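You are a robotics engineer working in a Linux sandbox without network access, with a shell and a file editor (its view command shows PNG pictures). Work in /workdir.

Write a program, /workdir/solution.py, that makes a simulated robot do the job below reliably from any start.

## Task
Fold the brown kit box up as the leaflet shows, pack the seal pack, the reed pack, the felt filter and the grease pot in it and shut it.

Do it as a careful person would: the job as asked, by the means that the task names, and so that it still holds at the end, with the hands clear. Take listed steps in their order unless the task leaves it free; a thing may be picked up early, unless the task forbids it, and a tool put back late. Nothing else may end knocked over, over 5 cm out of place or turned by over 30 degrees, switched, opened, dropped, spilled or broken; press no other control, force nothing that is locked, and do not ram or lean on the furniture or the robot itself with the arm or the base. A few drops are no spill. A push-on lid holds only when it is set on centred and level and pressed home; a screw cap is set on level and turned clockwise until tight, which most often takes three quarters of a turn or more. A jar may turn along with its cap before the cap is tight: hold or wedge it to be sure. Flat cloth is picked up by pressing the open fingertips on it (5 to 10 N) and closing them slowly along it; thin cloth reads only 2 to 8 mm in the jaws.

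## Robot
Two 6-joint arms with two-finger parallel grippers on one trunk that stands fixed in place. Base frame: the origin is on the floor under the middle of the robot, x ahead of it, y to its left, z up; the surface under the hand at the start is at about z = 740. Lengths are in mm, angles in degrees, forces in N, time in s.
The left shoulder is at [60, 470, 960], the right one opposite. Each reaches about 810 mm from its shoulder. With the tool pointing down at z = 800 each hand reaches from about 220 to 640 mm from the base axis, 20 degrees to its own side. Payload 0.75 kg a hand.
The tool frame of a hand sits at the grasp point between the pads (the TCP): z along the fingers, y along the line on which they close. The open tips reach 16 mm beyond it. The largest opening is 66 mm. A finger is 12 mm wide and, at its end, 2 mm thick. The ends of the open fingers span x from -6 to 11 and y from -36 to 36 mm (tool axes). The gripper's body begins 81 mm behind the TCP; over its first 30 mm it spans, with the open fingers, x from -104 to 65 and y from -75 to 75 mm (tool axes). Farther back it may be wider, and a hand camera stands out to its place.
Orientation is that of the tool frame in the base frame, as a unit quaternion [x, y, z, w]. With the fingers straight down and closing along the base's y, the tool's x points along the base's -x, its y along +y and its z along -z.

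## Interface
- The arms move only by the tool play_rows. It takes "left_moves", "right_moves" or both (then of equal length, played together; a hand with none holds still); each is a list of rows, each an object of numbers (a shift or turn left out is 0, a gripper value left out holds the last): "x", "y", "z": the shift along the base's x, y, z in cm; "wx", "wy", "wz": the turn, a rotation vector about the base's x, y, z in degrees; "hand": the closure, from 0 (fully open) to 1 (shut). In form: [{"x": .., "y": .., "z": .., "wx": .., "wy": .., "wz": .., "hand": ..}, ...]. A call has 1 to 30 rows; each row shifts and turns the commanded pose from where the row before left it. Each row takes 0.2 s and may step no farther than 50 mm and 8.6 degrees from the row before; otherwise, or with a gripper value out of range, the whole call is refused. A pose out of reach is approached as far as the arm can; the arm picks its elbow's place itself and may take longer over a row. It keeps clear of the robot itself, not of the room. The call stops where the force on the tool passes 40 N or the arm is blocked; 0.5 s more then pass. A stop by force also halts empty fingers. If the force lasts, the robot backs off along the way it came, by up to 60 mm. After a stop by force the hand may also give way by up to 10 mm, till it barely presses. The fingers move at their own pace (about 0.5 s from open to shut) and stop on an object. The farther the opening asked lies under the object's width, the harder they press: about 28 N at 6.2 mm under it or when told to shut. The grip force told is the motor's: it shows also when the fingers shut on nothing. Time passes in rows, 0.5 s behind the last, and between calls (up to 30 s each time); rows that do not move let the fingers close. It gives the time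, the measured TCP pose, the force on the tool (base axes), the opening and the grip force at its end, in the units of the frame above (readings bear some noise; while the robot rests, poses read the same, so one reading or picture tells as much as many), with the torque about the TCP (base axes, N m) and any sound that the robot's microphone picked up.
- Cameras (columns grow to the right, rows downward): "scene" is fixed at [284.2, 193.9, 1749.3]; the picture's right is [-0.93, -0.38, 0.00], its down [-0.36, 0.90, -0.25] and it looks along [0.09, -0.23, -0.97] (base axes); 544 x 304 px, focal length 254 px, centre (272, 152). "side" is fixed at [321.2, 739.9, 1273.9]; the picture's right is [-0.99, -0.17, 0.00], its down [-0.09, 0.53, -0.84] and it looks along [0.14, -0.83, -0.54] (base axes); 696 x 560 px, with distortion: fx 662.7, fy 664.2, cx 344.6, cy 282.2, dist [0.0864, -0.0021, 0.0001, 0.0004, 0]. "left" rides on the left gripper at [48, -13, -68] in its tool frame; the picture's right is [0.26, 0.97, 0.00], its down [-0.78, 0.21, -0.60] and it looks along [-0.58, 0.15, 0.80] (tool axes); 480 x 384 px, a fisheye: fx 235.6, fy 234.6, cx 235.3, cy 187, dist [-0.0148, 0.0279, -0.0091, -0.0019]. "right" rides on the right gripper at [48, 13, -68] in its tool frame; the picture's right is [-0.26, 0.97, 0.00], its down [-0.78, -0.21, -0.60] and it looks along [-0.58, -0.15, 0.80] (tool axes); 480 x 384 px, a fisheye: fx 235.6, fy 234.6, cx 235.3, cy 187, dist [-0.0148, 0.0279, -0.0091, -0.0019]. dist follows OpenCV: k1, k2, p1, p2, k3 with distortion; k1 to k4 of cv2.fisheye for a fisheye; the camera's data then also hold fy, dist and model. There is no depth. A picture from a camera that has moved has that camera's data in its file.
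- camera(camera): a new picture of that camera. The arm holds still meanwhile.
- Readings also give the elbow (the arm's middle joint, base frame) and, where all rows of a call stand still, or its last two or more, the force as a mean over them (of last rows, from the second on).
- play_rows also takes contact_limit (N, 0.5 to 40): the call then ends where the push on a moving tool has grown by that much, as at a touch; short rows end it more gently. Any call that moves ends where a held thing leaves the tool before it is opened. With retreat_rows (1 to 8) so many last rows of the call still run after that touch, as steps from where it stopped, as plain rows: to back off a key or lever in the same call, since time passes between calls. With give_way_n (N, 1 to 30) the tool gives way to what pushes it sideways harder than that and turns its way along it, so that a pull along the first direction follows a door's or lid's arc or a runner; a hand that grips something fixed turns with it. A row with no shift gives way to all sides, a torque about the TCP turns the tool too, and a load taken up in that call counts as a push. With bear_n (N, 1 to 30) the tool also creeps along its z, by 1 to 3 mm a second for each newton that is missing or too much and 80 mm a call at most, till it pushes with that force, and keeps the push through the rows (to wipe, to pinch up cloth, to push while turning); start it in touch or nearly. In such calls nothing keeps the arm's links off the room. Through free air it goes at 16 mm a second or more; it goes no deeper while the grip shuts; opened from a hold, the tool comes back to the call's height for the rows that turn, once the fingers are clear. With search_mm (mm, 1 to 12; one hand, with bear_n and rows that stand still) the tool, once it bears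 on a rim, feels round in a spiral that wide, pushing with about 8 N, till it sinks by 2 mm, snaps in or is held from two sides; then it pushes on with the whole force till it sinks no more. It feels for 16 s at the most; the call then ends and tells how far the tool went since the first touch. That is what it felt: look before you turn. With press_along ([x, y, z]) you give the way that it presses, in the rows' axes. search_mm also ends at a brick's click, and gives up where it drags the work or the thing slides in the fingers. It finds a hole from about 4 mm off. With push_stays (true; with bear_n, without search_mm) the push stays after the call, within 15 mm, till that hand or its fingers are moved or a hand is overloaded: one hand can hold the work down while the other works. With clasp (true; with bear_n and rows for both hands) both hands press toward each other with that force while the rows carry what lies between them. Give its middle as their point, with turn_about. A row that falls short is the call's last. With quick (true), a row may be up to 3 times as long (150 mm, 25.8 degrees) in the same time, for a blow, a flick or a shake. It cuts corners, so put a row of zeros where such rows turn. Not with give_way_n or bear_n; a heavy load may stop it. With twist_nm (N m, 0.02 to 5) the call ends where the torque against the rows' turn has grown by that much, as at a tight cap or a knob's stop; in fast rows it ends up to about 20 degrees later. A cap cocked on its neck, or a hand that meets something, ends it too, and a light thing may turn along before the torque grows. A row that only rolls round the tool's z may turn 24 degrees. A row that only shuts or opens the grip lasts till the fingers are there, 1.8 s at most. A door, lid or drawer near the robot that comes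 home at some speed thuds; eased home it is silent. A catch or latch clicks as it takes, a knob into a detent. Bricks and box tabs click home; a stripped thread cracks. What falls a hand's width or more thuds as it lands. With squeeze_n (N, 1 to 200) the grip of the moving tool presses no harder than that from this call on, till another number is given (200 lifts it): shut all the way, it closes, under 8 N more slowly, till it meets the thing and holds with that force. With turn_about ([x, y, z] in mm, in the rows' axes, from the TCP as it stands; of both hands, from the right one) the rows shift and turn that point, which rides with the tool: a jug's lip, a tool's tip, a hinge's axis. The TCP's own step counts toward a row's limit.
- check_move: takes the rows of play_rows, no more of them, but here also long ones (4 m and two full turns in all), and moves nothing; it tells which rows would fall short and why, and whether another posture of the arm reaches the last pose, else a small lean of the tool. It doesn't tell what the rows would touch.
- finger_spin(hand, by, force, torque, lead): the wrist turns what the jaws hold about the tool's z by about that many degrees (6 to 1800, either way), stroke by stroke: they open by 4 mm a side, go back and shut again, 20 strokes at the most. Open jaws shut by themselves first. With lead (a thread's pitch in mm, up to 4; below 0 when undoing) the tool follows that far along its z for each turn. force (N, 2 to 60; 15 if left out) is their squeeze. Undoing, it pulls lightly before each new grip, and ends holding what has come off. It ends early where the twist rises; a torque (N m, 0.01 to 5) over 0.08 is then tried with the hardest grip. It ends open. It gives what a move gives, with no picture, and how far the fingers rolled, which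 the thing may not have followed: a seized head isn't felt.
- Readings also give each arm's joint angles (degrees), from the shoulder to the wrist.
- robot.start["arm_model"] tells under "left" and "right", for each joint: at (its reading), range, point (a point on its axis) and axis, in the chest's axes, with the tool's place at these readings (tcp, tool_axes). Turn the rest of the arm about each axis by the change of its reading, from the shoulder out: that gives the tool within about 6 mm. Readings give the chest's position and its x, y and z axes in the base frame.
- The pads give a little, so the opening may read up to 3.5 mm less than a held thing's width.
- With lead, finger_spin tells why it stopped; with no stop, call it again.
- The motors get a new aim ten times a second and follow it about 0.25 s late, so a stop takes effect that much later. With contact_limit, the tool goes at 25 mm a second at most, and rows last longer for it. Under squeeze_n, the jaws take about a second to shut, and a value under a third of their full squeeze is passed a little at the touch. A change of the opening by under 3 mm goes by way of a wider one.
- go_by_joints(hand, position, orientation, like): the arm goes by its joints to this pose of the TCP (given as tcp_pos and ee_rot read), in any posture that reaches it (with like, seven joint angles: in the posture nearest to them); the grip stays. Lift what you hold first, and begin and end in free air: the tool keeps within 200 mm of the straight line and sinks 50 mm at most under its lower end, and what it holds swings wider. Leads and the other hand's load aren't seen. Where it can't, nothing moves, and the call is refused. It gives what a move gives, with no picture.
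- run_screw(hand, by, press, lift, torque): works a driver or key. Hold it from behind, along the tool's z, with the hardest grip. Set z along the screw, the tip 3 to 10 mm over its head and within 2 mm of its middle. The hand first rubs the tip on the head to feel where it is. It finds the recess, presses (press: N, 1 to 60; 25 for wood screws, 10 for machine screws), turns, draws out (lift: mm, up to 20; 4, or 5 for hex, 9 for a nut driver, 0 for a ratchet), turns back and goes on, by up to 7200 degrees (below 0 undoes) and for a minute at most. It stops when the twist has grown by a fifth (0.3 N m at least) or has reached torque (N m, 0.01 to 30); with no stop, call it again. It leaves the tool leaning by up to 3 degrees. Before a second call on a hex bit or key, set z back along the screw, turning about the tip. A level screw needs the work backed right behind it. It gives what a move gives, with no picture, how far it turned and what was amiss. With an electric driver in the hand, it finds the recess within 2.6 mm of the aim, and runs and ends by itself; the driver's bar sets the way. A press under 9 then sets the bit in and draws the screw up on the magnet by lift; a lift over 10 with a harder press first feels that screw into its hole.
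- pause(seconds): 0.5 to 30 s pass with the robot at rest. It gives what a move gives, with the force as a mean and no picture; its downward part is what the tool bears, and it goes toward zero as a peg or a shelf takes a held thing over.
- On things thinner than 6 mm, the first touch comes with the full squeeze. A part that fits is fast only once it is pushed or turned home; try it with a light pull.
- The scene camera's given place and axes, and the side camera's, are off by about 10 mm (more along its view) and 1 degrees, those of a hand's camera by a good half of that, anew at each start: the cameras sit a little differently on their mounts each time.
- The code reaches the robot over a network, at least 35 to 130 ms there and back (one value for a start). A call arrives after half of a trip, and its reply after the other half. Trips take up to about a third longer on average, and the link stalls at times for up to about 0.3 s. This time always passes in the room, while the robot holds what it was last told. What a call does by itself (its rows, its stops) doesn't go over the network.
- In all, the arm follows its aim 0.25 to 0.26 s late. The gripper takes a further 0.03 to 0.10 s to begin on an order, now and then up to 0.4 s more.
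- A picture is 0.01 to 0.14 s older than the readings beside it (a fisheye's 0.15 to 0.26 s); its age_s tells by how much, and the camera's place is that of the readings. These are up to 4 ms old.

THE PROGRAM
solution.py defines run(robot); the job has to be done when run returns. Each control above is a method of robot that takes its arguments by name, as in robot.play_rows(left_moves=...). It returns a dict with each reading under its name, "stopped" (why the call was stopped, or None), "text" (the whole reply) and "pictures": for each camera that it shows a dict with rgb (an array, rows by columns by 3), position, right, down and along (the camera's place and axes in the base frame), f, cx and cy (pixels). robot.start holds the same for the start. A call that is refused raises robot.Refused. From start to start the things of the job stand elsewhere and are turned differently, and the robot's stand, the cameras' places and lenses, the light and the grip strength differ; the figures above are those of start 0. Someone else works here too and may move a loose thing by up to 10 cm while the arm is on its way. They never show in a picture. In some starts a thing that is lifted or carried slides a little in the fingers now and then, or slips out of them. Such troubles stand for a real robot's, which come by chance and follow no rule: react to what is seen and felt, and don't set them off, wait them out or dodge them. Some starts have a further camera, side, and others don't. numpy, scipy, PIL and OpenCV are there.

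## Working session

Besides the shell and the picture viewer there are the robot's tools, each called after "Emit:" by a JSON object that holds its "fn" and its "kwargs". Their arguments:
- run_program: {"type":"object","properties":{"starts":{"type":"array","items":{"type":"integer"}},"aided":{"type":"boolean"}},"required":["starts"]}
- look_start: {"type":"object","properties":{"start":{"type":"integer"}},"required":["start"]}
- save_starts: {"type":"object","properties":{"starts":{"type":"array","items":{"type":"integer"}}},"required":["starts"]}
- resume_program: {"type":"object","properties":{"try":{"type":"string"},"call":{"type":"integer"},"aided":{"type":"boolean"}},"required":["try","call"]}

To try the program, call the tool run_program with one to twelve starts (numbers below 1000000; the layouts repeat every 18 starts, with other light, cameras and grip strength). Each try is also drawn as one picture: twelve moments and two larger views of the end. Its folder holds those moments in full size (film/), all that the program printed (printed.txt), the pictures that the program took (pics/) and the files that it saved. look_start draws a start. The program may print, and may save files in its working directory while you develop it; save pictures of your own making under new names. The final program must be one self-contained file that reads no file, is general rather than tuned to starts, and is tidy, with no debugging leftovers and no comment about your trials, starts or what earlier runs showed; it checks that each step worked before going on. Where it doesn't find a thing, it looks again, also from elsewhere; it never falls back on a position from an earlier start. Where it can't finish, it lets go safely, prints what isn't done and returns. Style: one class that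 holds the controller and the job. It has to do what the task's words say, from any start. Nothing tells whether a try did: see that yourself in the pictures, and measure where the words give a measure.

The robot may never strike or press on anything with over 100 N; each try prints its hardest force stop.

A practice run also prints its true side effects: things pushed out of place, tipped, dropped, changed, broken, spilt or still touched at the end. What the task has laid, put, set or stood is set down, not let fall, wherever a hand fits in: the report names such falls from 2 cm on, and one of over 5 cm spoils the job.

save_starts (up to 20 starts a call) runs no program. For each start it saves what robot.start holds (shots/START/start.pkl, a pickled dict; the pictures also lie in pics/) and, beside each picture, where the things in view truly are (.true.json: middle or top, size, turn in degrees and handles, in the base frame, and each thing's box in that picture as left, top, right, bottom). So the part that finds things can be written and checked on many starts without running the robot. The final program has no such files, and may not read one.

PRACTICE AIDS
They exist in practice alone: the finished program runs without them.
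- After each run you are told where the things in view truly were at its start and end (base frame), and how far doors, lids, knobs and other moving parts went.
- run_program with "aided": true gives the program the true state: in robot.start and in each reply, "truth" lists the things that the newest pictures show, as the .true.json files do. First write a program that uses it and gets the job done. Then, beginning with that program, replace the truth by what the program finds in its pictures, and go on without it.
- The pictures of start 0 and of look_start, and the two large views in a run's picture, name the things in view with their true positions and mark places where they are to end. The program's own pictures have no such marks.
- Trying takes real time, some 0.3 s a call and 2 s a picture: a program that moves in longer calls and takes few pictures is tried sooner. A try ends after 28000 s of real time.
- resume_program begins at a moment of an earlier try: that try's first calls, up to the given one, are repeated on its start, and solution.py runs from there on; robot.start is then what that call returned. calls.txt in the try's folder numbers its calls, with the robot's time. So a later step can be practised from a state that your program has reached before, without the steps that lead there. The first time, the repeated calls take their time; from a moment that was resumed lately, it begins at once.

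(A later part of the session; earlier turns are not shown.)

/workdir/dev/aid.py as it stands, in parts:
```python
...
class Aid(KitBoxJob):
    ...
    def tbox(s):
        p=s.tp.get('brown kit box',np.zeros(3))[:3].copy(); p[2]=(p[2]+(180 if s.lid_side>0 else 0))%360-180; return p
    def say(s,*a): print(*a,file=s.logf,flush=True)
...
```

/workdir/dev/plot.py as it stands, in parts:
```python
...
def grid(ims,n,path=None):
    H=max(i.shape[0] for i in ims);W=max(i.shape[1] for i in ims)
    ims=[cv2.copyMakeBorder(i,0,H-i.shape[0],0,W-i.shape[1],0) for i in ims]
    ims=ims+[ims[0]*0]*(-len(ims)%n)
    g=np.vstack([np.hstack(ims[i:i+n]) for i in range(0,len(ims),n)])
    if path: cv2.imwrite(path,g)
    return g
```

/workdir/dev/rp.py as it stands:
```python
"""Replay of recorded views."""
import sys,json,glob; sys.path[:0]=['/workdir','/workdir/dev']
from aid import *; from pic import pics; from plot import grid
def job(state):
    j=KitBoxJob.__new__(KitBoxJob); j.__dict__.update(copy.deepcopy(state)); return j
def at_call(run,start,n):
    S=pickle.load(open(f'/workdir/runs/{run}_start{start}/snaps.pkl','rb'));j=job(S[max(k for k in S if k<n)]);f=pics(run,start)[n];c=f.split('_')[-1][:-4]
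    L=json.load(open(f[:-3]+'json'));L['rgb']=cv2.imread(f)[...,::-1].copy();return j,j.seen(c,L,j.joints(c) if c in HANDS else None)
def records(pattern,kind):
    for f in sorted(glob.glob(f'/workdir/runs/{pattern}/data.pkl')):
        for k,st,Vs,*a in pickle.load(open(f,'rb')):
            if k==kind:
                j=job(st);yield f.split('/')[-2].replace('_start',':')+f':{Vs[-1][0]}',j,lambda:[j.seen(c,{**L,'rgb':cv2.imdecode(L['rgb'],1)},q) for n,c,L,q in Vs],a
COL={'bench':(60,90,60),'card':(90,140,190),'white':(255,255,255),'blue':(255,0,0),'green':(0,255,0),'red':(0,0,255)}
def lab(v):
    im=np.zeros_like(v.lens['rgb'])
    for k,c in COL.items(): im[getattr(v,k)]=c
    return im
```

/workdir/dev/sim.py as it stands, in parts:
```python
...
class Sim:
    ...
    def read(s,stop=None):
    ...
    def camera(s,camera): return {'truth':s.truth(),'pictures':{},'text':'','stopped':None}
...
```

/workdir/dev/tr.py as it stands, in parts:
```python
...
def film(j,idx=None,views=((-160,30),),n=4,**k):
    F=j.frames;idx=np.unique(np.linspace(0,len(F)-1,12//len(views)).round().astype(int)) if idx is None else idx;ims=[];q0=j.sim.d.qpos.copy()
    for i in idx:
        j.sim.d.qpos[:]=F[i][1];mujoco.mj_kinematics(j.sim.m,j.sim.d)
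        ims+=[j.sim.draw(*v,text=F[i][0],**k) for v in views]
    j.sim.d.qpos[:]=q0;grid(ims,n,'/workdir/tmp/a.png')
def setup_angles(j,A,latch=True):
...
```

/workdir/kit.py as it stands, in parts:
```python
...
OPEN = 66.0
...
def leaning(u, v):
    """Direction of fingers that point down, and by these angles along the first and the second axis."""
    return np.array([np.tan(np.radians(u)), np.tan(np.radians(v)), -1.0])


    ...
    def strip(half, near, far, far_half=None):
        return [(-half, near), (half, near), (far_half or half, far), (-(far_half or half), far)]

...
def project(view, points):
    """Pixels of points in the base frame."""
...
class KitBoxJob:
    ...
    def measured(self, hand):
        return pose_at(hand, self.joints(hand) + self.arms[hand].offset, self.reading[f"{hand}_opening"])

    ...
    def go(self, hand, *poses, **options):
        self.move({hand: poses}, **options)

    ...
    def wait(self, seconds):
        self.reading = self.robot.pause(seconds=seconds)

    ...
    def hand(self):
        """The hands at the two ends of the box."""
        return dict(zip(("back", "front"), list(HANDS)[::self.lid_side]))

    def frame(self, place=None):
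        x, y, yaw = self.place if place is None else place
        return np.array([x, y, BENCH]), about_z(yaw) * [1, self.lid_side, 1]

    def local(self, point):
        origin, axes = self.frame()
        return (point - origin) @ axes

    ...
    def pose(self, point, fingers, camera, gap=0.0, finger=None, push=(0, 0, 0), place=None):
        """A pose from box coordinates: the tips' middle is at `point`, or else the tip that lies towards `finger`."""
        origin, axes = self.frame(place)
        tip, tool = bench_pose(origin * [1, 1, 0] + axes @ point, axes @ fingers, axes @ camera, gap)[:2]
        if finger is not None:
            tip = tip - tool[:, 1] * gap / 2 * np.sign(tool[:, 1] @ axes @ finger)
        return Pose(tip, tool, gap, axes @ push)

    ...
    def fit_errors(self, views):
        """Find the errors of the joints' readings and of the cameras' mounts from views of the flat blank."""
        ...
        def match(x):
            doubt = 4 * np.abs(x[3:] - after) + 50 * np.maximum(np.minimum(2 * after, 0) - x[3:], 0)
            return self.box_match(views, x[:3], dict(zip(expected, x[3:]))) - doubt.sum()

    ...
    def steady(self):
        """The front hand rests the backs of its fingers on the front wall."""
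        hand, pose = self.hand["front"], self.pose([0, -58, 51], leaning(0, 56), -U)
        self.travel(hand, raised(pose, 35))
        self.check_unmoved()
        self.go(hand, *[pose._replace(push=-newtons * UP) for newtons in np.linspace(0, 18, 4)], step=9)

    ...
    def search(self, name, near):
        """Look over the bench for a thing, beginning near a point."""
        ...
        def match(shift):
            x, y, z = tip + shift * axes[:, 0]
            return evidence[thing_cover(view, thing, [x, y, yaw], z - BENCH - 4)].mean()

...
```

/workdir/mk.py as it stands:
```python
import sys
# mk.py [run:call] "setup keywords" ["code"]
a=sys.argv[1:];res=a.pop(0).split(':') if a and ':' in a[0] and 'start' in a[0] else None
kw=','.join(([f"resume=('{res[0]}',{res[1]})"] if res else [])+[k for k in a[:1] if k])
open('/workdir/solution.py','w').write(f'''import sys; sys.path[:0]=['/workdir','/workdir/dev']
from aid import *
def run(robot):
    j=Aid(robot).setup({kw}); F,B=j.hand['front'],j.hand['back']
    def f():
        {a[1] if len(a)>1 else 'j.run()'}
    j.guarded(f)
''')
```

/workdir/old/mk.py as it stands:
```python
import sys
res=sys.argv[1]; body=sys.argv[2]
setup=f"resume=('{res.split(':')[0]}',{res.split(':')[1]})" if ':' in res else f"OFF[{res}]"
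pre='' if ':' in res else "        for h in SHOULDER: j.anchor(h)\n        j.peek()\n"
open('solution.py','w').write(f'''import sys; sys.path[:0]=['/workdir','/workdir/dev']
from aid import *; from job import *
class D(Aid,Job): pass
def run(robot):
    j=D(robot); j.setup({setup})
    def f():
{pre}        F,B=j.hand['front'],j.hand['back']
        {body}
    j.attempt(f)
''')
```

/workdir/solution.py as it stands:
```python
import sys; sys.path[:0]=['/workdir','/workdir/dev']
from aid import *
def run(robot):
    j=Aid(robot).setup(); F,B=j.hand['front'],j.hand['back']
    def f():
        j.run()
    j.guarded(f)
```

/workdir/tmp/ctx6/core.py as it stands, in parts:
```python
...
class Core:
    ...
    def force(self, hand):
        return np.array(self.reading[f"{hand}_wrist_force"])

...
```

```bash
cd /workdir; for s in 32 35 24 23; do echo == $s; ./T 052 $s 200 420 'raise_front|@  box' | head -14; done; ./T 052 28 205 212;  ./T 052 21 228 236
```

```text
== 32
@ box [420 -58 -1] [5.1 -0.5 0.4] near front ear 85/84
#230 raise_front:947 F [-0 -210 1] e [-0.4 -2.6 -0.7] f [-5 -1 4] g0.0
#231 raise_front:948 F [0 -86 92] e [0.3 -1.3 2 ] f [-7 -5 3] g0.0
@ box [421 -56 -0] [5.6 -0 -0.3] front wall 0/-0 wall top -0/1 inner wall -0/-1
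@ box [421 -56 -0] [5.8 -0.2 -0.3]
#274 raise_front:947 F [-2 -211 2] e [-2.1 -4.2 0.2] f [-8 -2 4] g0.0
#275 raise_front:948 F [-2 -86 93] e [-1.6 -1 3.4] f [-8 -4 3] g0.0
@ box [421 -57 -0] [5.1 0.2 -0.3] front wall -0/-0 wall top 0/2 inner wall 1/-0
@ box [422 -57 -0] [5.7 0.4 -0.2]
#322 raise_front:947 F [-2 -212 2] e [-1.8 -5.1 -0.2] f [-7 -3 5] g0.0
#323 raise_front:948 F [-2 -88 92] e [-2.1 -2.8 2.1] f [-8 -4 3] g0.0
@ box [422 -56 0] [4.7 0.3 0 ] front wall -0/-0 wall top 0/2 inner wall 1/-0
@ box [422 -56 0] [4.8 0.1 0 ]
#366 raise_front:947 F [-3 -213 2] e [-2.5 -6.1 0.5] f [-7 -3 4] g0.0
== 35
@ box [420 -56 -1] [-2.4 -0.1 -0.1] near front ear 85/83
#229 raise_front:947 F [3 -211 1] e [3.5 -3.5 -1.3] f [-6 -2 5] g0.0
#230 raise_front:948 F [3 -84 90] e [3.3 0.9 0.9] f [-8 -4 3] g0.0
@ box [419 -55 -1] [-2.6 1 -0 ] front wall -1/-0 wall top 0/3 inner wall 1/-0
@ box [419 -55 -1] [-2.9 0.8 0 ]
#273 raise_front:947 F [4 -209 1] e [3.8 -2.2 -1.4] f [-7 -4 6] g0.0
#274 raise_front:948 F [5 -88 90] e [4.6 -3.2 0.8] f [-6 -7 4] g0.0
@ box [418 -60 -2] [-2.3 0 0.4] front wall 90/90 wall top 86/81 inner wall 93/98
@ box [430 -65 0] [-3 0.8 0 ]
@ box [429 -65 1] [-3.6 0.3 -0.4] far back ear 85/nan
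@ box [429 -64 1] [-3 1 -0.1] near back ear 85/88
@ box [432 -61 3] [-3.1 0.8 -0.3] far wing 97/94
@ box [432 -62 2] [-3.7 0.2 -0.3] near wing 91/91
== 24
@ box [416 -54 -0] [8.3 1.4 0.7] far side 96/nan far front ear -34/-36 far back ear -39/nan
@ box [434 -51 0] [7.7 1.8 0.3]
@ box [434 -52 0] [8.2 1 0.4] far front ear 85/87
@ box [434 -52 0] [7.9 1.1 0.2] near front ear 85/86
#267 raise_front:947 F [-1 -206 2] e [-1.3 0.7 -0.3] f [-6 -4 13] g0.0
#268 raise_front:948 F [2 -204 5] e [0 0 0] f [-3 -0 2] g0.0
@ at fold_front:928 raise_front:948 go:567 move:564 play:549 # 268
@ box [434 -51 0] [7.8 1.4 0.5]
@ at fold_front:928 raise_front:946 prise:864 # 303
@ box [434 -49 1] [7.8 1.4 -0.2] inner wall 2/9
@ at fold_front:928 raise_front:946 prise:864 # 336
@ box [435 -48 1] [8.1 0.8 0.1]
@ at fold_front:928 raise_front:946 prise:864 # 369
@ box [436 -46 2] [8 1.2 -0.1]
== 23
@ box [449 -50 -1] [-1.2 1.4 0.7] near front ear 85/85
@ at fold_front:928 raise_front:946 prise:864 # 243
@ box [451 -48 -1] [-0.7 2.1 0.3]
#265 raise_front:947 F [0 -208 3] e [0.2 -1.4 1.2] f [-6 -2 4] g0.0
#266 raise_front:948 F [-1 -84 92] e [-1.1 0.8 2 ] f [-8 -4 2] g0.0
@ box [452 -48 -1] [-0.1 2.5 0.3] front wall -0/-0 wall top 1/3 inner wall 1/-0
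@ box [452 -48 -1] [-0.2 2.1 0.3]
#309 raise_front:947 F [0 -209 3] e [0.1 -2.5 1 ] f [-7 -3 4] g0.0
#310 raise_front:948 F [1 -86 93] e [1.3 -1.3 3 ] f [-9 -6 4] g0.0
@ box [450 -58 -1] [-0.4 2.1 0.4] front wall -4/50 wall top -1/54 inner wall -1/39
@ at fold_front:928 raise_front:946 prise:864 # 352
@ box [449 -57 -1] [-1.4 2.6 0.4] front wall -5/50 wall top -2/54 inner wall -1/39
@ at fold_front:928 raise_front:946 prise:864 # 383
@ box [449 -57 -1] [-1.2 1.8 0.4] front wall -5/50 wall top -2/54 inner wall -1/38
#205 roll_front:967 F [3 -83 26] e [2.7 -4.5 4.8] f [12 10 -0] g8.6
 ** ['heard: click, click']
#206 roll_front:970 F [3 -91 23] e [3 -8.3 2.1] f [7 20 -4] g23.2
#207 roll_front:971 F [-0 -92 12] e [-0.3 -9.1 -2.1] f [3 18 13] g23.9
#208 roll_front:974 F [-4 -85 16] e [-3.8 -7.5 -0.8] f [1 1 -4] g35.8
#209 rise:603 F [0 -82 93] e [0.5 -4.3 3.4] f [-0 -0 -5] g35.8
#211 rise:603 B [-3 51 87] e [-3.5 -0.7 -2.9] f [-2 2 -4] g0.0
#228 roll_front:967 F [-1 -83 22] e [-0.8 -5.1 0.5] f [9 8 -0] g8.4
#229 roll_front:970 F [2 -91 21] e [1.9 -7.8 0 ] f [11 26 -4] g23.9
#230 roll_front:971 F [1 -91 14] e [0.6 -8.5 -0.2] f [2 16 14] g24.5
 ** ['heard: click, click']
#231 roll_front:974 F [-4 -85 14] e [-4.1 -7.3 -3.3] f [0 0 -4] g36.3
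#232 rise:603 F [-1 -80 90] e [-0.8 -2.1 0.1] f [-0 -1 -5] g36.3
#234 rise:603 B [-4 52 85] e [-4.1 -0.5 -5.1] f [-2 1 -6] g0.0
#236 look_at_box:746 B [-44 225 218] e [-0.6 -0.4 -1.6] f [-1 0 -6] g0.0
#236 look_at_box:746 F [-46 -144 220] e [0.7 0.6 -0.3] f [9 7 0] g0.0
@ box [416 -60 0] [5.3 4 0.1] front wall 89/90 wall top 86/82 inner wall 93/97
```

```bash
cd /workdir; cat > dev/prise.py <<'E'
import sys,glob,re,numpy as np
for f in sorted(glob.glob(f'/workdir/runs/{sys.argv[1]}/log.txt')):
    st=0;out={};L=open(f).read().split('\n')
    for i,l in enumerate(L):
        m=re.match(r'@(\d+) #',l)
        if m: st=int(m[1]); out[st]=out.get(st,'')+'|'
        if ' prise:' in l and ' engage:' in L[i-1]:
            e=np.array(re.search(r'e \[(.*?)\]',l)[1].split(),float)
            out[st]+='F' if '**' in L[i+1] else 's' if abs(e[1 if st in(6,11) else 0])>8.5 else '+'
    print(f.split('/')[-2],*[f'{k}:{v[1:25]}' for k,v in out.items() if v.strip('|')])
E
python3 dev/prise.py '05[12]*'; sed -n 120,175p dev/sim.py | cut -c1-200 | grep -n 'def '
```

```text
051_start12 2:+ 3:+ 6:+ 9:+ 10:s+ 11:sss+
051_start3 2:||+|+ 3:+ 6:+ 9:+ 10:|+ 11:s+
051_start9 2:|+ 3:+ 6:+ 9:+ 10:+ 11:sss+
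052_start19 2:+ 3:s+ 6:ss+ 9:+ 10:+ 11:+
052_start20 2:+ 3:+ 6:s+|ssss|ssss|ssss|ssss|s
052_start21 2:+ 3:+ 6:+ 9:+ 10:+ 11:+
052_start23 2:|+ 3:+ 6:ssss|+|+|ssss|ss++|+|sss
052_start24 2:+ 3:+ 6:+|+sss|ssss|ssss|ssss||s
052_start26 2:+ 3:+ 6:s+ 9:+ 10:+ 11:+
052_start28 2:+ 3:+ 6:+ 9:+ 10:+ 11:+
052_start29 2:+ 3:+ 6:+|ssss|ssss|ssss|ssss|ss
052_start31
052_start32 2:+ 3:+ 6:+|+|s+|+|+|+|+
052_start33
052_start35 2:+ 3:+ 6:+|+ 9:+ 10:s+ 11:+
11:    def go_by_joints(s,hand,position,orientation):
14:    def pause(s,seconds):
16:    def truth(s):
22:    def camera(s,camera): return {'truth':s.truth(),'pictures':{},'text':'','stopped':None}
23:    def hulls(s):
38:    def draw(s,az=-150,el=30,at=None,W=400,H=300,scale=.85,text=''):
```

```bash
cd /workdir; cat > dev/x1.py <<'E'
from aid import *
def at(j,roll,gap,extra=0):
    top = min(90, 0.85 * roll)
    point = partial(on_panel, "inner wall", {"front wall": 88, "wall top": top, "inner wall": roll - top})
    reach, push, pull = (np.interp(roll, [0, 40, 90, 120, 150], values) for values in ([30, 27, 16, 22, 36], [2, 5, 11, 9, 5], [0, 0, 0, 3, 1]))
    return j.pose(point(reach), leaning(0, min(48, (180 - roll) * 0.44)), -U, gap, V, point(reach + pull, off=-push) - point(reach)+extra*V)
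def pk(j,tag=''):
    j.robot.camera(camera='scene');j.say('   >>',tag,j.tbox(),*[f'{k[:7]} {j.true[k][0]:.1f}' for k in('front wall','wall top','inner wall','far front ear','near front ear','far side','near side') if j.true[k][1]==j.robot.n])
def a(j,F):
    pk(j)
    j.go(F,*[at(j,92,g) for g in np.linspace(OPEN,30,10)],step=12);pk(j)
    for r in np.linspace(98,138,6): j.go(F,at(j,r,30),step=12);pk(j,r)
E
python3 mk.py 052_start29:215 "" "import x1; x1.a(j,F)"
```

```text
(no output)
```

Emit:
{"fn": "resume_program", "kwargs": {"try": "052_start29", "call": 215, "aided": true}}

```text
start 29: the program ran to its end; ended at 515 s after 16 calls; force stops 0; side effects: kit box is still touched; kit box inner is still touched; picture: runs/053_start29/film.png
truly, at the start (base frame, mm): brown kit box middle [434.0, -36.0, 741.0], turned -4.0 degrees; seal pack middle [582.0, 464.0, 750.0], turned 66.0 degrees; brown kit box inside top [434.0, -34.0, 743.0], turned -4.0 degrees; reed pack middle [444.0, 372.0, 749.0], turned -78.0 degrees; felt filter middle [494.0, -325.0, 750.0], turned -32.0 degrees; grease pot middle [707.0, -245.0, 750.0], turned -163.0 degrees; brown kit box left front ear middle [308.0, -134.0, 741.0], turned to -0.0 degrees (shut 90.0, open 0.0); brown kit box left side middle [316.0, -27.0, 741.0], turned to 0.0 degrees (shut 90.0, open 0.0); brown kit box front wall middle [425.0, -144.0, 741.0], turned to -0.0 degrees (shut 90.0, open 0.0); brown kit box wall top middle [423.0, -174.0, 741.0], turned to -0.0 degrees (shut 90.0, open 0.0); brown kit box inner wall middle [421.0, -203.0, 741.0], turned to -0.0 degrees (shut 90.0, open 0.0); brown kit box left lid wing middle [343.0, 186.0, 741.0], turned to 0.0 degrees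 (shut 90.0, open 0.0); brown kit box left back ear middle [324.0, 81.0, 741.0], turned to 0.0 degrees (shut 90.0, open 0.0); brown kit box right front ear middle [543.0, -152.0, 741.0], turned to -0.0 degrees (shut 90.0, open 0.0); brown kit box back wall middle [442.0, 72.0, 741.0], turned to -0.0 degrees (shut 90.0, open 0.0); brown kit box right side middle [551.0, -45.0, 741.0], turned to 0.0 degrees (shut 90.0, open 0.0)
truly, at the end (base frame, mm): brown kit box middle [451.0, -47.0, 741.0], turned 0.0 degrees; seal pack middle [582.0, 464.0, 750.0], turned 66.0 degrees; brown kit box inside top [451.0, -45.0, 743.0], turned 0.0 degrees; reed pack middle [477.0, 464.0, 749.0], turned -78.0 degrees; felt filter middle [494.0, -325.0, 750.0], turned -32.0 degrees; grease pot middle [588.0, -376.0, 750.0], turned -133.0 degrees; brown kit box wall top middle [451.0, -127.0, 794.0], turned to 92.0 degrees (shut 90.0, open 0.0); brown kit box front wall middle [451.0, -130.0, 768.0], turned to 88.2 degrees (shut 90.0, open 0.0); brown kit box inner wall middle [451.0, -107.0, 774.0], turned to 51.3 degrees (shut 90.0, open 0.0); brown kit box back wall middle [452.0, 61.0, 741.0], turned to 0.2 degrees (shut 90.0, open 0.0); brown kit box right front ear middle [512.0, -125.0, 767.0], turned to 90.5 degrees (shut 90.0, open 0.0); brown kit box left front ear middle [389.0, -125.0, 767.0], turned to 89.6 degrees (shut 90.0, open 0.0); brown kit box right side middle [542.0, -48.0, 768.0], turned to 91.3 degrees (shut 90.0, open 0.0); brown kit box left side middle [360.0, -47.0, 768.0], turned to 91.3 degrees (shut 90.0, open 0.0); brown kit box left back ear middle [348.0, 58.0, 768.0], turned to -27.0 degrees (shut 90.0, open 0.0); brown kit box right back ear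 middle [562.0, 53.0, 768.0], turned to -39.6 degrees (shut 90.0, open 0.0)
truly, parts that move: brown kit box left front ear turns from 90 (shut) to 0 (open) degrees: -0 at the start, -52.3 to 143.5 on the way, 89.6 at the end; brown kit box left side turns from 90 (shut) to 0 (open) degrees: 0 at the start, 0 to 152.9 on the way, 91.3 at the end; brown kit box front wall turns from 90 (shut) to 0 (open) degrees: -0 at the start, -0 to 88.2 on the way, 88.2 at the end; brown kit box wall top turns from 90 (shut) to 0 (open) degrees: -0 at the start, -0 to 94.5 on the way, 92 at the end; brown kit box inner wall turns from 90 (shut) to 0 (open) degrees: -0 at the start, -0.5 to 51.3 on the way, 51.3 at the end; brown kit box left lid wing turns from 90 (shut) to 0 (open) degrees: 0 at the start, 0 to 0.1 on the way, 0.1 at the end; brown kit box left back ear turns from 90 (shut) to 0 (open) degrees: 0 at the start, -52.2 to 0.2 on the way, -27 at the end; brown kit box right front ear turns from 90 (shut) to 0 (open) degrees: -0 at the start, -64.8 to 143.7 on the way, 90.5 at the end
```

```bash
cd /workdir; cat > R <<'E'
#!/bin/bash
d=$(ls -td /workdir/runs/* | head -1); grep -E "${1:-.}" $d/log.txt | sed 's/  */ /g; s/\. /  /g; s/\.\]/]/g; s/  */ /g; s/\[ /[/g; s/stopped in row \([0-9]*\).*(\(.*\) hand): the force.*/FORCE \2 row \1/' | cut -c1-${2:-170}
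E
chmod +x R; ./R
```

```text
 >> [451 -47 0] front w 82.8 wall to 85.9 inner w 11.3 far fro 88.9 near fr 88.9 far sid 87.9 near si 87.9
#217 - F [-2 -78 45] e [-2 -5.7 -3.6] f [-4 -7 4] g28.1
 >> [451 -47 0] front w 79.0 wall to 91.3 inner w 15.0 far fro 89.0 near fr 89.0 far sid 90.0 near si 90.0
#220 - F [-1 -76 44] e [-0.8 -5.2 -2.3] f [-6 -5 5] g30.3
 >> 98.0 [451 -47 0] front w 83.2 wall to 94.5 inner w 8.0 far fro 89.2 near fr 89.2 far sid 90.0 near si 90.0
#222 - F [-0 -76 44] e [-0.1 -5.3 0.1] f [-11 -9 13] g30.4
 >> 106.0 [451 -47 0] front w 83.5 wall to 93.0 inner w 12.4 far fro 89.6 near fr 89.6 far sid 90.0 near si 90.0
#224 - F [0 -75 44] e [0.1 -5 2.5] f [-11 -10 15] g30.3
 >> 114.0 [451 -47 0] front w 83.8 wall to 92.4 inner w 14.4 far fro 90.2 near fr 90.2 far sid 90.1 near si 90.0
#226 - F [1 -72 41] e [0.6 -2.7 3 ] f [-8 -6 12] g30.6
 >> 122.0 [451 -47 0] front w 86.8 wall to 93.2 inner w 20.7 far fro 92.9 near fr 92.9 far sid 91.1 near si 91.1
#228 - F [1 -72 35] e [1.4 -3.2 1.1] f [-9 -4 8] g30.4
 >> 130.0 [451 -47 0] front w 87.7 wall to 92.4 inner w 36.9 far fro 91.7 near fr 91.7 far sid 91.3 near si 91.3
#230 - F [2 -73 29] e [1.8 -3.7 -0 ] f [-9 -3 8] g30.4
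 >> 138.0 [451 -47 0] front w 88.2 wall to 92.0 inner w 51.3 far fro 90.5 near fr 89.6 far sid 91.3 near si 91.3
@ end 231 515.3 1
```

```bash
cd /workdir; cat >> dev/x1.py <<'E'
def astride(j,v,z,lean,gap,push=(0,0,0)): return j.pose([0,v,z],leaning(0,lean),-U,gap,push=push)
def pk(j,tag=''):
    j.robot.camera(camera='scene');a=np.array([j.true[k][0] for k in('front wall','wall top','inner wall')]);c=np.cumsum(a)
    j.say('   >>',tag,j.tbox(),a,'tab',np.array([-81.5-cos(c)@[53.1,6.6,54.8],1.5+sin(c)@[53.1,6.6,54.8]]),'hold',np.round(j.reading[j.hand['back']+'_wrist_force']))
def b(j,F):
    j.go(F,*[at(j,92,g,e) for g,e in zip(np.linspace(OPEN,30,10),np.linspace(0,8,10))],*[at(j,r,30,8) for r in np.linspace(98,146,7)],step=12);pk(j)
    A=partial(astride,j)
    for _ in range(3):
        j.go(F,A(-68,21,-8,30,3*UP));pk(j)
        j.go(F,*[A(-83+gap/2,21,-6,gap,4*UP) for gap in (22,22,22,15,15,15)],*[A(-78,21,-2,0,4*UP)]*4);pk(j,'pinch')
        j.go(F,A(-78,21,-2,0,-8*V),*[A(-83,21,-2,20,-19*V)]*3);pk(j,'pull')
        j.go(F,A(-83,21,-2,20,-19*V-10*UP),A(-83,14,-2,20,-19*V-21*UP),step=2);pk(j,'press')
        if 'click, click' in j.heard: break
E
python3 mk.py 052_start29:215 "" "import x1; x1.b(j,F)"
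```

```text
(no output)
```

Emit:
{"fn": "resume_program", "kwargs": {"try": "052_start29", "call": 215, "aided": true}}

```text
start 29: the program ran to its end; ended at 531 s after 27 calls; force stops 0; side effects: kit box is still touched; kit box inner is still touched; picture: runs/054_start29/film.png
truly, at the start (base frame, mm): brown kit box middle [434.0, -36.0, 741.0], turned -4.0 degrees; seal pack middle [582.0, 464.0, 750.0], turned 66.0 degrees; brown kit box inside top [434.0, -34.0, 743.0], turned -4.0 degrees; reed pack middle [444.0, 372.0, 749.0], turned -78.0 degrees; felt filter middle [494.0, -325.0, 750.0], turned -32.0 degrees; grease pot middle [707.0, -245.0, 750.0], turned -163.0 degrees; brown kit box left front ear middle [308.0, -134.0, 741.0], turned to -0.0 degrees (shut 90.0, open 0.0); brown kit box left side middle [316.0, -27.0, 741.0], turned to 0.0 degrees (shut 90.0, open 0.0); brown kit box front wall middle [425.0, -144.0, 741.0], turned to -0.0 degrees (shut 90.0, open 0.0); brown kit box wall top middle [423.0, -174.0, 741.0], turned to -0.0 degrees (shut 90.0, open 0.0); brown kit box inner wall middle [421.0, -203.0, 741.0], turned to -0.0 degrees (shut 90.0, open 0.0); brown kit box left lid wing middle [343.0, 186.0, 741.0], turned to 0.0 degrees (shut 90.0, open 0.0); brown kit box left back ear middle [324.0, 81.0, 741.0], turned to 0.0 degrees (shut 90.0, open 0.0); brown kit box right front ear middle [543.0, -152.0, 741.0], turned to -0.0 degrees (shut 90.0, open 0.0); brown kit box back wall middle [442.0, 72.0, 741.0], turned to -0.0 degrees (shut 90.0, open 0.0); brown kit box right side middle [551.0, -45.0, 741.0], turned to 0.0 degrees (shut 90.0, open 0.0)
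truly, at the end (base frame, mm): brown kit box middle [450.0, -51.0, 741.0], turned 0.0 degrees; seal pack middle [582.0, 464.0, 750.0], turned 66.0 degrees; brown kit box inside top [450.0, -49.0, 743.0], turned 0.0 degrees; reed pack middle [477.0, 464.0, 749.0], turned -78.0 degrees; felt filter middle [494.0, -325.0, 750.0], turned -32.0 degrees; grease pot middle [588.0, -376.0, 750.0], turned -133.0 degrees; brown kit box front wall middle [450.0, -133.0, 768.0], turned to 89.6 degrees (shut 90.0, open 0.0); brown kit box inner wall middle [450.0, -125.0, 771.0], turned to 106.0 degrees (shut 90.0, open 0.0); brown kit box wall top middle [450.0, -130.0, 796.0], turned to 69.9 degrees (shut 90.0, open 0.0); brown kit box back wall middle [450.0, 57.0, 742.0], turned to 0.2 degrees (shut 90.0, open 0.0); brown kit box right front ear middle [512.0, -130.0, 768.0], turned to 89.6 degrees (shut 90.0, open 0.0); brown kit box left front ear middle [388.0, -129.0, 768.0], turned to 89.6 degrees (shut 90.0, open 0.0); brown kit box right side middle [541.0, -51.0, 768.0], turned to 90.3 degrees (shut 90.0, open 0.0); brown kit box left side middle [359.0, -51.0, 768.0], turned to 90.5 degrees (shut 90.0, open 0.0); brown kit box left back ear middle [346.0, 53.0, 768.0], turned to -27.0 degrees (shut 90.0, open 0.0); brown kit box right back ear middle [560.0, 50.0, 768.0], turned to -39.6 degrees (shut 90.0, open 0.0)
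truly, parts that move: brown kit box left front ear turns from 90 (shut) to 0 (open) degrees: -0 at the start, -0 to 90 on the way, 89.6 at the end; brown kit box left side turns from 90 (shut) to 0 (open) degrees: 0 at the start, 0 to 90.7 on the way, 90.5 at the end; brown kit box front wall turns from 90 (shut) to 0 (open) degrees: -0 at the start, -0 to 90.5 on the way, 89.6 at the end; brown kit box wall top turns from 90 (shut) to 0 (open) degrees: -0 at the start, -0 to 98.8 on the way, 69.9 at the end; brown kit box inner wall turns from 90 (shut) to 0 (open) degrees: -0 at the start, -0 to 114.6 on the way, 106 at the end; brown kit box left lid wing turns from 90 (shut) to 0 (open) degrees: 0 at the start, 0 to 0 on the way, 0 at the end; brown kit box left back ear turns from 90 (shut) to 0 (open) degrees: 0 at the start, -27 to 0 on the way, -27 at the end; brown kit box right front ear turns from 90 (shut) to 0 (open) degrees: -0 at the start, -0 to 90 on the way, 89.6 at the end
```

```bash
cd /workdir; ./R
```

```text
#216 - F [1 -67 32] e [1.1 2.5 8.3] f [-10 -13 13] g31.1
 >> [451 -47 0] [90.5 98.8 30.9] tab [-32.7 18.2] hold [-1 2 20]
#218 - F [1 -69 25] e [1.4 -0.6 4.3] f [-12 -12 6] g30.6
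 >> [451 -47 0] [90.5 98.6 47.3] tab [-44.2 7.9] hold [-2 3 22]
#220 - F [3 -77 29] e [2.9 0.8 7.8] f [8 7 -2] g9.5
 >> pinch [451 -47 0] [90.5 68.8 108.9] tab [-73.1 2.2] hold [-1 3 21]
#222 - F [1 -84 27] e [1.2 -1.3 5.5] f [3 19 -3] g22.4
 >> pull [450 -49 0] [89.2 73.5 98.3] tab [-67.4 2.4] hold [-0 -1 17]
#224 - F [1 -83 19] e [1.2 -0.4 5.3] f [5 22 18] g22.6
 >> press [450 -50 0] [89.2 73.4 98.6] tab [-67.6 2.4] hold [0 -2 16]
#226 - F [2 -73 19] e [1.7 -5.1 -2.4] f [-12 -14 1] g29.9
 >> [450 -50 0] [89.5 72.6 99.5] tab [-67.7 2.4] hold [-0 1 21]
#228 - F [2 -80 22] e [2.3 -2.4 0.6] f [13 8 -8] g8.2
 >> pinch [451 -49 0] [90.3 65.3 114.6] tab [-75.4 2.5] hold [-2 1 21]
#230 - F [1 -86 20] e [1.1 -3.4 -0.8] f [10 24 -4] g22.3
 >> pull [449 -51 0] [89.6 69.8 105.8] tab [-71.1 2.3] hold [2 -5 17]
#232 - F [1 -88 13] e [0.7 -4.5 -1.4] f [7 22 16] g22.8
 >> press [449 -51 0] [89.8 69.9 107.6] tab [-72.9 2.2] hold [0 -3 17]
#234 - F [0 -74 19] e [0.3 -5.5 -2.4] f [-12 -14 2] g30.1
 >> [449 -51 0] [89.9 69.5 108.2] tab [-73.1 2.2] hold [-1 -1 21]
#237 - F [3 -81 22] e [3.1 -3 0.7] f [11 8 -6] g8.2
 >> pinch [451 -50 0] [90.3 65.6 114.2] tab [-75.3 2.5] hold [5 -2 24]
#239 - F [3 -86 21] e [2.6 -3.1 0.3] f [12 26 -2] g22.6
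 >> pull [450 -51 0] [89.5 70.3 104.7] tab [-70.5 2.3] hold [5 -6 20]
#241 - F [2 -86 14] e [1.7 -3.4 -0.1] f [-2 15 17] g23.1
 >> press [450 -51 0] [89.6 70 106 ] tab [-71.5 2.3] hold [-2 -1 18]
@ end 242 531.2 1
```

```bash
cd /workdir; cat > /tmp/a2.py <<'E'
import sys; sys.path[:0]=['/workdir/dev']
from rp import *
ims=[]
for s in (21,26):
  for tag,j,views,_ in records(f'052_start{s}','cal'):
    V_=views();j.fit_errors(V_);o,A=j.frame()
    G=np.stack([*np.meshgrid(np.arange(-75,75,.2),np.arange(-90,-64,.2)),np.full((130,750),3.)],-1)@A.T+o
    V_.sort(key=lambda v:np.linalg.norm((j.local(v.place)-[0,-76,0])*[1,2.5,1]) if (lambda p:0<p[0]<480 and 0<p[1]<250)(project(v,G[65,375])) else 1e4)
    for v in V_[:2]:
        p=project(v,G).astype(np.float32);im=cv2.remap(v.lens['rgb'][...,::-1].copy(),p[...,0],p[...,1],cv2.INTER_CUBIC)
        for y in(-81.5,-75,-70): cv2.line(im,(300,int((y+90)*5)),(450,int((y+90)*5)),(0,0,255))
        cv2.putText(im,str(j.local(v.place).round()),(3,14),0,.5,(0,255,255));ims.append(im)
grid(ims,2,'/workdir/tmp/a.png')
E
python3 /tmp/a2.py; cat >> dev/x1.py <<'E'
def c(j,F):
    j.go(F,*[at(j,92,g,e) for g,e in zip(np.linspace(OPEN,30,10),np.linspace(0,8,10))],*[at(j,r,30,8) for r in np.linspace(98,146,7)],step=12)
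    A=partial(astride,j)
    j.go(F,A(-68,21,-8,30,3*UP),*[A(-83+gap/2,21,-6,gap,4*UP) for gap in (22,22,22,15,15,15)],*[A(-78,21,-2,0,4*UP)]*4);pk(j,'pinch')
    j.go(F,*[A(-76,21,-2,20)]*2,A(-76,12,-2,20),A(-76,12,-2,20));pk(j,'lower')
    j.go(F,*[A(-78,12,-2,0)]*3,squeeze_n=12);pk(j,'pinch12')
    j.go(F,*[A(-78,12,-2,0,-10*UP)]*2,A(-78,8,-2,0,-20*UP),step=2);pk(j,'down')
    j.go(F,*[A(-78,10,-2,0)]*3,squeeze_n=200);pk(j,'pinch')
    for q in (18,12,8):
        j.go(F,*[A(-78,8,-2,0,-12*UP)]*3,squeeze_n=q);pk(j,q)
E
python3 mk.py 052_start29:215 "" "import x1; x1.c(j,F)"
```

```text
(no output)
```

View /workdir/tmp/a.png

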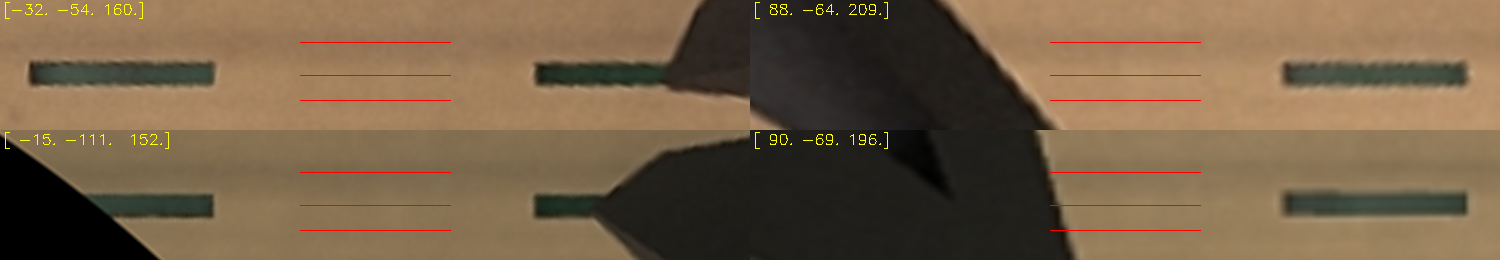

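Emit:
{"fn": "resume_program", "kwargs": {"try": "052_start29", "call": 215, "aided": true}}

```text
start 29: the program ran to its end; ended at 523 s after 18 calls; force stops 0; side effects: kit box is still touched; kit box front is still touched; kit box inner is still touched; picture: runs/055_start29/film.png
truly, at the start (base frame, mm): brown kit box middle [434.0, -36.0, 741.0], turned -4.0 degrees; seal pack middle [582.0, 464.0, 750.0], turned 66.0 degrees; brown kit box inside top [434.0, -34.0, 743.0], turned -4.0 degrees; reed pack middle [444.0, 372.0, 749.0], turned -78.0 degrees; felt filter middle [494.0, -325.0, 750.0], turned -32.0 degrees; grease pot middle [707.0, -245.0, 750.0], turned -163.0 degrees; brown kit box left front ear middle [308.0, -134.0, 741.0], turned to -0.0 degrees (shut 90.0, open 0.0); brown kit box left side middle [316.0, -27.0, 741.0], turned to 0.0 degrees (shut 90.0, open 0.0); brown kit box front wall middle [425.0, -144.0, 741.0], turned to -0.0 degrees (shut 90.0, open 0.0); brown kit box wall top middle [423.0, -174.0, 741.0], turned to -0.0 degrees (shut 90.0, open 0.0); brown kit box inner wall middle [421.0, -203.0, 741.0], turned to -0.0 degrees (shut 90.0, open 0.0); brown kit box left lid wing middle [343.0, 186.0, 741.0], turned to 0.0 degrees (shut 90.0, open 0.0); brown kit box left back ear middle [324.0, 81.0, 741.0], turned to 0.0 degrees (shut 90.0, open 0.0); brown kit box right front ear middle [543.0, -152.0, 741.0], turned to -0.0 degrees (shut 90.0, open 0.0); brown kit box back wall middle [442.0, 72.0, 741.0], turned to -0.0 degrees (shut 90.0, open 0.0); brown kit box right side middle [551.0, -45.0, 741.0], turned to 0.0 degrees (shut 90.0, open 0.0)
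truly, at the end (base frame, mm): brown kit box middle [451.0, -47.0, 741.0], turned 0.0 degrees; seal pack middle [582.0, 464.0, 750.0], turned 66.0 degrees; brown kit box inside top [451.0, -46.0, 743.0], turned 0.0 degrees; reed pack middle [477.0, 464.0, 749.0], turned -78.0 degrees; felt filter middle [494.0, -325.0, 750.0], turned -32.0 degrees; grease pot middle [588.0, -376.0, 750.0], turned -133.0 degrees; brown kit box inner wall middle [451.0, -122.0, 770.0], turned to 104.6 degrees (shut 90.0, open 0.0); brown kit box front wall middle [451.0, -129.0, 768.0], turned to 90.0 degrees (shut 90.0, open 0.0); brown kit box wall top middle [451.0, -125.0, 795.0], turned to 75.7 degrees (shut 90.0, open 0.0); brown kit box back wall middle [452.0, 61.0, 742.0], turned to 0.3 degrees (shut 90.0, open 0.0); brown kit box right front ear middle [513.0, -126.0, 768.0], turned to 89.6 degrees (shut 90.0, open 0.0); brown kit box left front ear middle [389.0, -125.0, 768.0], turned to 89.6 degrees (shut 90.0, open 0.0); brown kit box right side middle [542.0, -48.0, 768.0], turned to 90.6 degrees (shut 90.0, open 0.0); brown kit box left side middle [360.0, -47.0, 768.0], turned to 90.5 degrees (shut 90.0, open 0.0); brown kit box left back ear middle [347.0, 58.0, 768.0], turned to -27.0 degrees (shut 90.0, open 0.0); brown kit box right back ear middle [562.0, 53.0, 768.0], turned to -39.6 degrees (shut 90.0, open 0.0)
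truly, parts that move: brown kit box left front ear turns from 90 (shut) to 0 (open) degrees: -0 at the start, -0 to 90.2 on the way, 89.6 at the end; brown kit box left side turns from 90 (shut) to 0 (open) degrees: 0 at the start, 0 to 90.5 on the way, 90.5 at the end; brown kit box front wall turns from 90 (shut) to 0 (open) degrees: -0 at the start, -0 to 90.5 on the way, 90 at the end; brown kit box wall top turns from 90 (shut) to 0 (open) degrees: -0 at the start, -0 to 98.8 on the way, 75.7 at the end; brown kit box inner wall turns from 90 (shut) to 0 (open) degrees: -0 at the start, -0 to 109.6 on the way, 104.6 at the end; brown kit box left lid wing turns from 90 (shut) to 0 (open) degrees: 0 at the start, 0 to 0 on the way, 0 at the end; brown kit box left back ear turns from 90 (shut) to 0 (open) degrees: 0 at the start, -27 to 0 on the way, -27 at the end; brown kit box right front ear turns from 90 (shut) to 0 (open) degrees: -0 at the start, -0 to 90.3 on the way, 89.6 at the end
```

```bash
cd /workdir; ./R
```

```text
#217 - F [1 -68 31] e [0.6 2.3 7 ] f [-10 -11 12] g30.3
#218 - F [1 -77 27] e [1.3 1.4 6.5] f [8 6 -0] g12.6
 >> pinch [451 -47 0] [90 72.2 99.3] tab [-67.1 2.4] hold [4 -0 25]
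#220 - F [0 -73 16] e [0.1 2.5 3.6] f [-4 -2 6] g20.4
 >> lower [451 -47 0] [88.8 83.9 81.6] tab [-61.2 2.7] hold [2 -0 23]
#222 - F [0 -74 15] e [0.1 3.7 3.1] f [12 14 -2] g18.2
 >> pinch12 [451 -47 0] [88.8 80.3 87.1] tab [-63.1 2.6] hold [3 -0 24]
#224 - F [0 -74 15] e [0.4 3.6 6.7] f [7 8 19] g17.9
 >> down [451 -47 0] [88.9 79.4 88.7] tab [-63.7 2.5] hold [3 -1 21]
#226 - F [0 -79 14] e [0.4 -0.6 4.3] f [-1 -1 -4] g8.5
 >> pinch [451 -47 0] [90 70.5 109.6] tab [-75.4 2 ] hold [1 2 25]
#228 - F [1 -79 14] e [0.7 -0.8 5.8] f [5 4 18] g8.5
 >> 18 [451 -47 0] [90 72.4 107.8] tab [-75.4 1.8] hold [3 -2 21]
#230 - F [0 -78 14] e [0.3 0.1 5.8] f [5 3 17] g8.5
 >> 12 [451 -47 0] [90 74.2 106 ] tab [-75.3 1.6] hold [2 -1 22]
#232 - F [-0 -78 13] e [-0.1 -0.3 5.3] f [3 3 18] g8.5
 >> 8 [451 -47 0] [90 75.7 104.6] tab [-75.4 1.4] hold [2 -1 22]
@ end 233 522.7 1
```

```bash
cd /workdir; cat >> dev/x1.py <<'E'
def d(j,F):
    j.go(F,*[at(j,92,g,e) for g,e in zip(np.linspace(OPEN,30,10),np.linspace(0,8,10))],*[at(j,r,30,8) for r in np.linspace(98,146,7)],step=12)
    A=partial(astride,j)
    j.go(F,A(-68,19,-4,30),A(-72,14,-4,22),A(-72,12,-2,22),A(-72,11,-2,22));pk(j,'low')
    j.go(F,*[A(-78,11,-1,0)]*4);pk(j,'pinch')
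    j.go(F,*[A(-78,11,-1,0,-12*UP)]*3,squeeze_n=10);pk(j,'light')
    j.wait(6);pk(j,'wait')
    j.go(F,A(-78,11,-1,0),*[A(-78,11,0,36)]*3,squeeze_n=200);pk(j,'open')
    j.wait(3);pk(j,'wait')
    j.steady();pk(j,'steady')
E
python3 mk.py 052_start29:215 "" "import x1; x1.d(j,F)"
```

```text
(no output)
```

Emit:
{"fn": "resume_program", "kwargs": {"try": "052_start29", "call": 215, "aided": true}}

```text
start 29: the program ran to its end; ended at 540 s after 22 calls; force stops 0; side effects: kit box is still touched; kit box inner is still touched; picture: runs/056_start29/film.png
truly, at the start (base frame, mm): brown kit box middle [434.0, -36.0, 741.0], turned -4.0 degrees; seal pack middle [582.0, 464.0, 750.0], turned 66.0 degrees; brown kit box inside top [434.0, -34.0, 743.0], turned -4.0 degrees; reed pack middle [444.0, 372.0, 749.0], turned -78.0 degrees; felt filter middle [494.0, -325.0, 750.0], turned -32.0 degrees; grease pot middle [707.0, -245.0, 750.0], turned -163.0 degrees; brown kit box left front ear middle [308.0, -134.0, 741.0], turned to -0.0 degrees (shut 90.0, open 0.0); brown kit box left side middle [316.0, -27.0, 741.0], turned to 0.0 degrees (shut 90.0, open 0.0); brown kit box front wall middle [425.0, -144.0, 741.0], turned to -0.0 degrees (shut 90.0, open 0.0); brown kit box wall top middle [423.0, -174.0, 741.0], turned to -0.0 degrees (shut 90.0, open 0.0); brown kit box inner wall middle [421.0, -203.0, 741.0], turned to -0.0 degrees (shut 90.0, open 0.0); brown kit box left lid wing middle [343.0, 186.0, 741.0], turned to 0.0 degrees (shut 90.0, open 0.0); brown kit box left back ear middle [324.0, 81.0, 741.0], turned to 0.0 degrees (shut 90.0, open 0.0); brown kit box right front ear middle [543.0, -152.0, 741.0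], turned to -0.0 degrees (shut 90.0, open 0.0); brown kit box back wall middle [442.0, 72.0, 741.0], turned to -0.0 degrees (shut 90.0, open 0.0); brown kit box right side middle [551.0, -45.0, 741.0], turned to 0.0 degrees (shut 90.0, open 0.0)
truly, at the end (base frame, mm): brown kit box middle [451.0, -47.0, 741.0], turned 0.0 degrees; seal pack middle [582.0, 464.0, 750.0], turned 66.0 degrees; brown kit box inside top [451.0, -46.0, 743.0], turned 0.0 degrees; reed pack middle [477.0, 464.0, 749.0], turned -78.0 degrees; felt filter middle [494.0, -325.0, 750.0], turned -32.0 degrees; grease pot middle [588.0, -376.0, 750.0], turned -133.0 degrees; brown kit box inner wall middle [450.0, -137.0, 792.0], turned to 57.9 degrees (shut 90.0, open 0.0); brown kit box back wall middle [452.0, 61.0, 742.0], turned to 0.2 degrees (shut 90.0, open 0.0); brown kit box wall top middle [450.0, -163.0, 784.0], turned to 63.5 degrees (shut 90.0, open 0.0); brown kit box front wall middle [450.0, -147.0, 761.0], turned to 47.4 degrees (shut 90.0, open 0.0); brown kit box right front ear middle [513.0, -126.0, 768.0], turned to 89.1 degrees (shut 90.0, open 0.0); brown kit box left front ear middle [389.0, -125.0, 768.0], turned to 89.2 degrees (shut 90.0, open 0.0); brown kit box right side middle [542.0, -48.0, 768.0], turned to 90.5 degrees (shut 90.0, open 0.0); brown kit box left side middle [360.0, -47.0, 768.0], turned to 90.5 degrees (shut 90.0, open 0.0); brown kit box left back ear middle [347.0, 58.0, 768.0], turned to -27.0 degrees (shut 90.0, open 0.0); brown kit box right back ear middle [562.0, 53.0, 768.0], turned to -39.6 degrees (shut 90.0, open 0.0)
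truly, parts that move: brown kit box left front ear turns from 90 (shut) to 0 (open) degrees: -0 at the start, -0 to 90 on the way, 89.2 at the end; brown kit box left side turns from 90 (shut) to 0 (open) degrees: 0 at the start, 0 to 90.5 on the way, 90.5 at the end; brown kit box front wall turns from 90 (shut) to 0 (open) degrees: -0 at the start, -0 to 90.5 on the way, 47.4 at the end; brown kit box wall top turns from 90 (shut) to 0 (open) degrees: -0 at the start, -0 to 98.2 on the way, 63.5 at the end; brown kit box inner wall turns from 90 (shut) to 0 (open) degrees: -0 at the start, -0 to 81.3 on the way, 57.9 at the end; brown kit box left lid wing turns from 90 (shut) to 0 (open) degrees: 0 at the start, 0 to 0 on the way, 0 at the end; brown kit box left back ear turns from 90 (shut) to 0 (open) degrees: 0 at the start, -27 to 0 on the way, -27 at the end; brown kit box right front ear turns from 90 (shut) to 0 (open) degrees: -0 at the start, -0 to 90 on the way, 89.1 at the end
```

```bash
cd /workdir; ./R
```

```text
#217 - F [1 -68 29] e [1.4 2.2 4.6] f [-7 -9 10] g30.6
#218 - F [3 -71 21] e [2.9 0.9 9.7] f [4 4 10] g22.8
 >> low [451 -47 0] [90.4 97.5 60 ] tab [-54 2.9] hold [6 -3 24]
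#220 - F [3 -74 21] e [2.5 3.7 9.6] f [9 10 2] g17.7
 >> pinch [451 -47 0] [88.8 85.2 79.8] tab [-60.8 2.7] hold [5 -3 24]
#222 - F [3 -74 21] e [2.5 3.7 9.6] f [7 9 12] g18.0
 >> light [451 -47 0] [88.8 85 80.1] tab [-60.9 2.7] hold [-1 2 22]
 >> wait [451 -47 0] [88.8 84.2 81.3] tab [-61.2 2.6] hold [1 1 20]
#226 - F [2 -74 20] e [2.2 4 9.1] f [7 8 -1] g35.7
 >> open [451 -47 0] [87.9 80.2 72.6] tab [-50.2 8.1] hold [-1 1 22]
 >> wait [451 -47 0] [87.9 80.4 72.6] tab [-50.3 8 ] hold [0 1 21]
#230 rise:609 F [-1 -79 89] e [-0.5 -0.9 -1 ] f [-1 -2 -5] g35.5
#233 travel:616 F [1 -58 91] e [1.3 -0.2 0.6] f [10 4 -5] g0.0
#234 travel:618 F [1 -58 84] e [0.8 -0.1 -2.1] f [-0 1 3] g0.0
#236 steady:806 F [1 -56 56] e [0.6 2.5 5.3] f [-7 -2 17] g0.0
 >> steady [451 -47 0] [47.4 63.5 57.9] tab [-61.3 57.4] hold [3 -2 20]
@ end 237 539.6 1
```

```bash
cd /workdir; cat >> dev/x1.py <<'E'
def e(j,F):
    j.go(F,*[at(j,92,g,e) for g,e in zip(np.linspace(OPEN,30,10),np.linspace(0,6,10))],*[at(j,r,30,6) for r in np.linspace(98,146,10)],step=12)
    A=partial(astride,j)
    j.go(F,A(-68,21,-8,30,3*UP),*[A(-83+gap/2,21,-6,gap,4*UP) for gap in (22,22,22,15,15,15)],*[A(-78,21,-2,0,4*UP)]*4);pk(j,'pinch')
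    for k in range(4):
        j.wait(3);pk(j,'wait')
        j.go(F,*[A(-76,21,-2,20)]*2,*[A(-76,10,-2,20)]*2,*[A(-78,12,-2,0,4*UP)]*4);pk(j,'pinch')
        if j.measured(F).gap<9.2: break
    j.go(F,*[A(-78,11,-1,0,-14*UP)]*3,squeeze_n=9);pk(j,'light')
    for k in range(3): j.wait(4);pk(j,'wait %d'%j.reading['text'].count('click'))
    j.go(F,A(-78,11,-1,0),*[A(-78,11,0,20)]*3,squeeze_n=200);pk(j,'open')
    j.wait(3);pk(j,'wait %d'%j.reading['text'].count('click'))
E
python3 mk.py 052_start29:215 "" "import x1; x1.e(j,F)"
```

```text
(no output)
```

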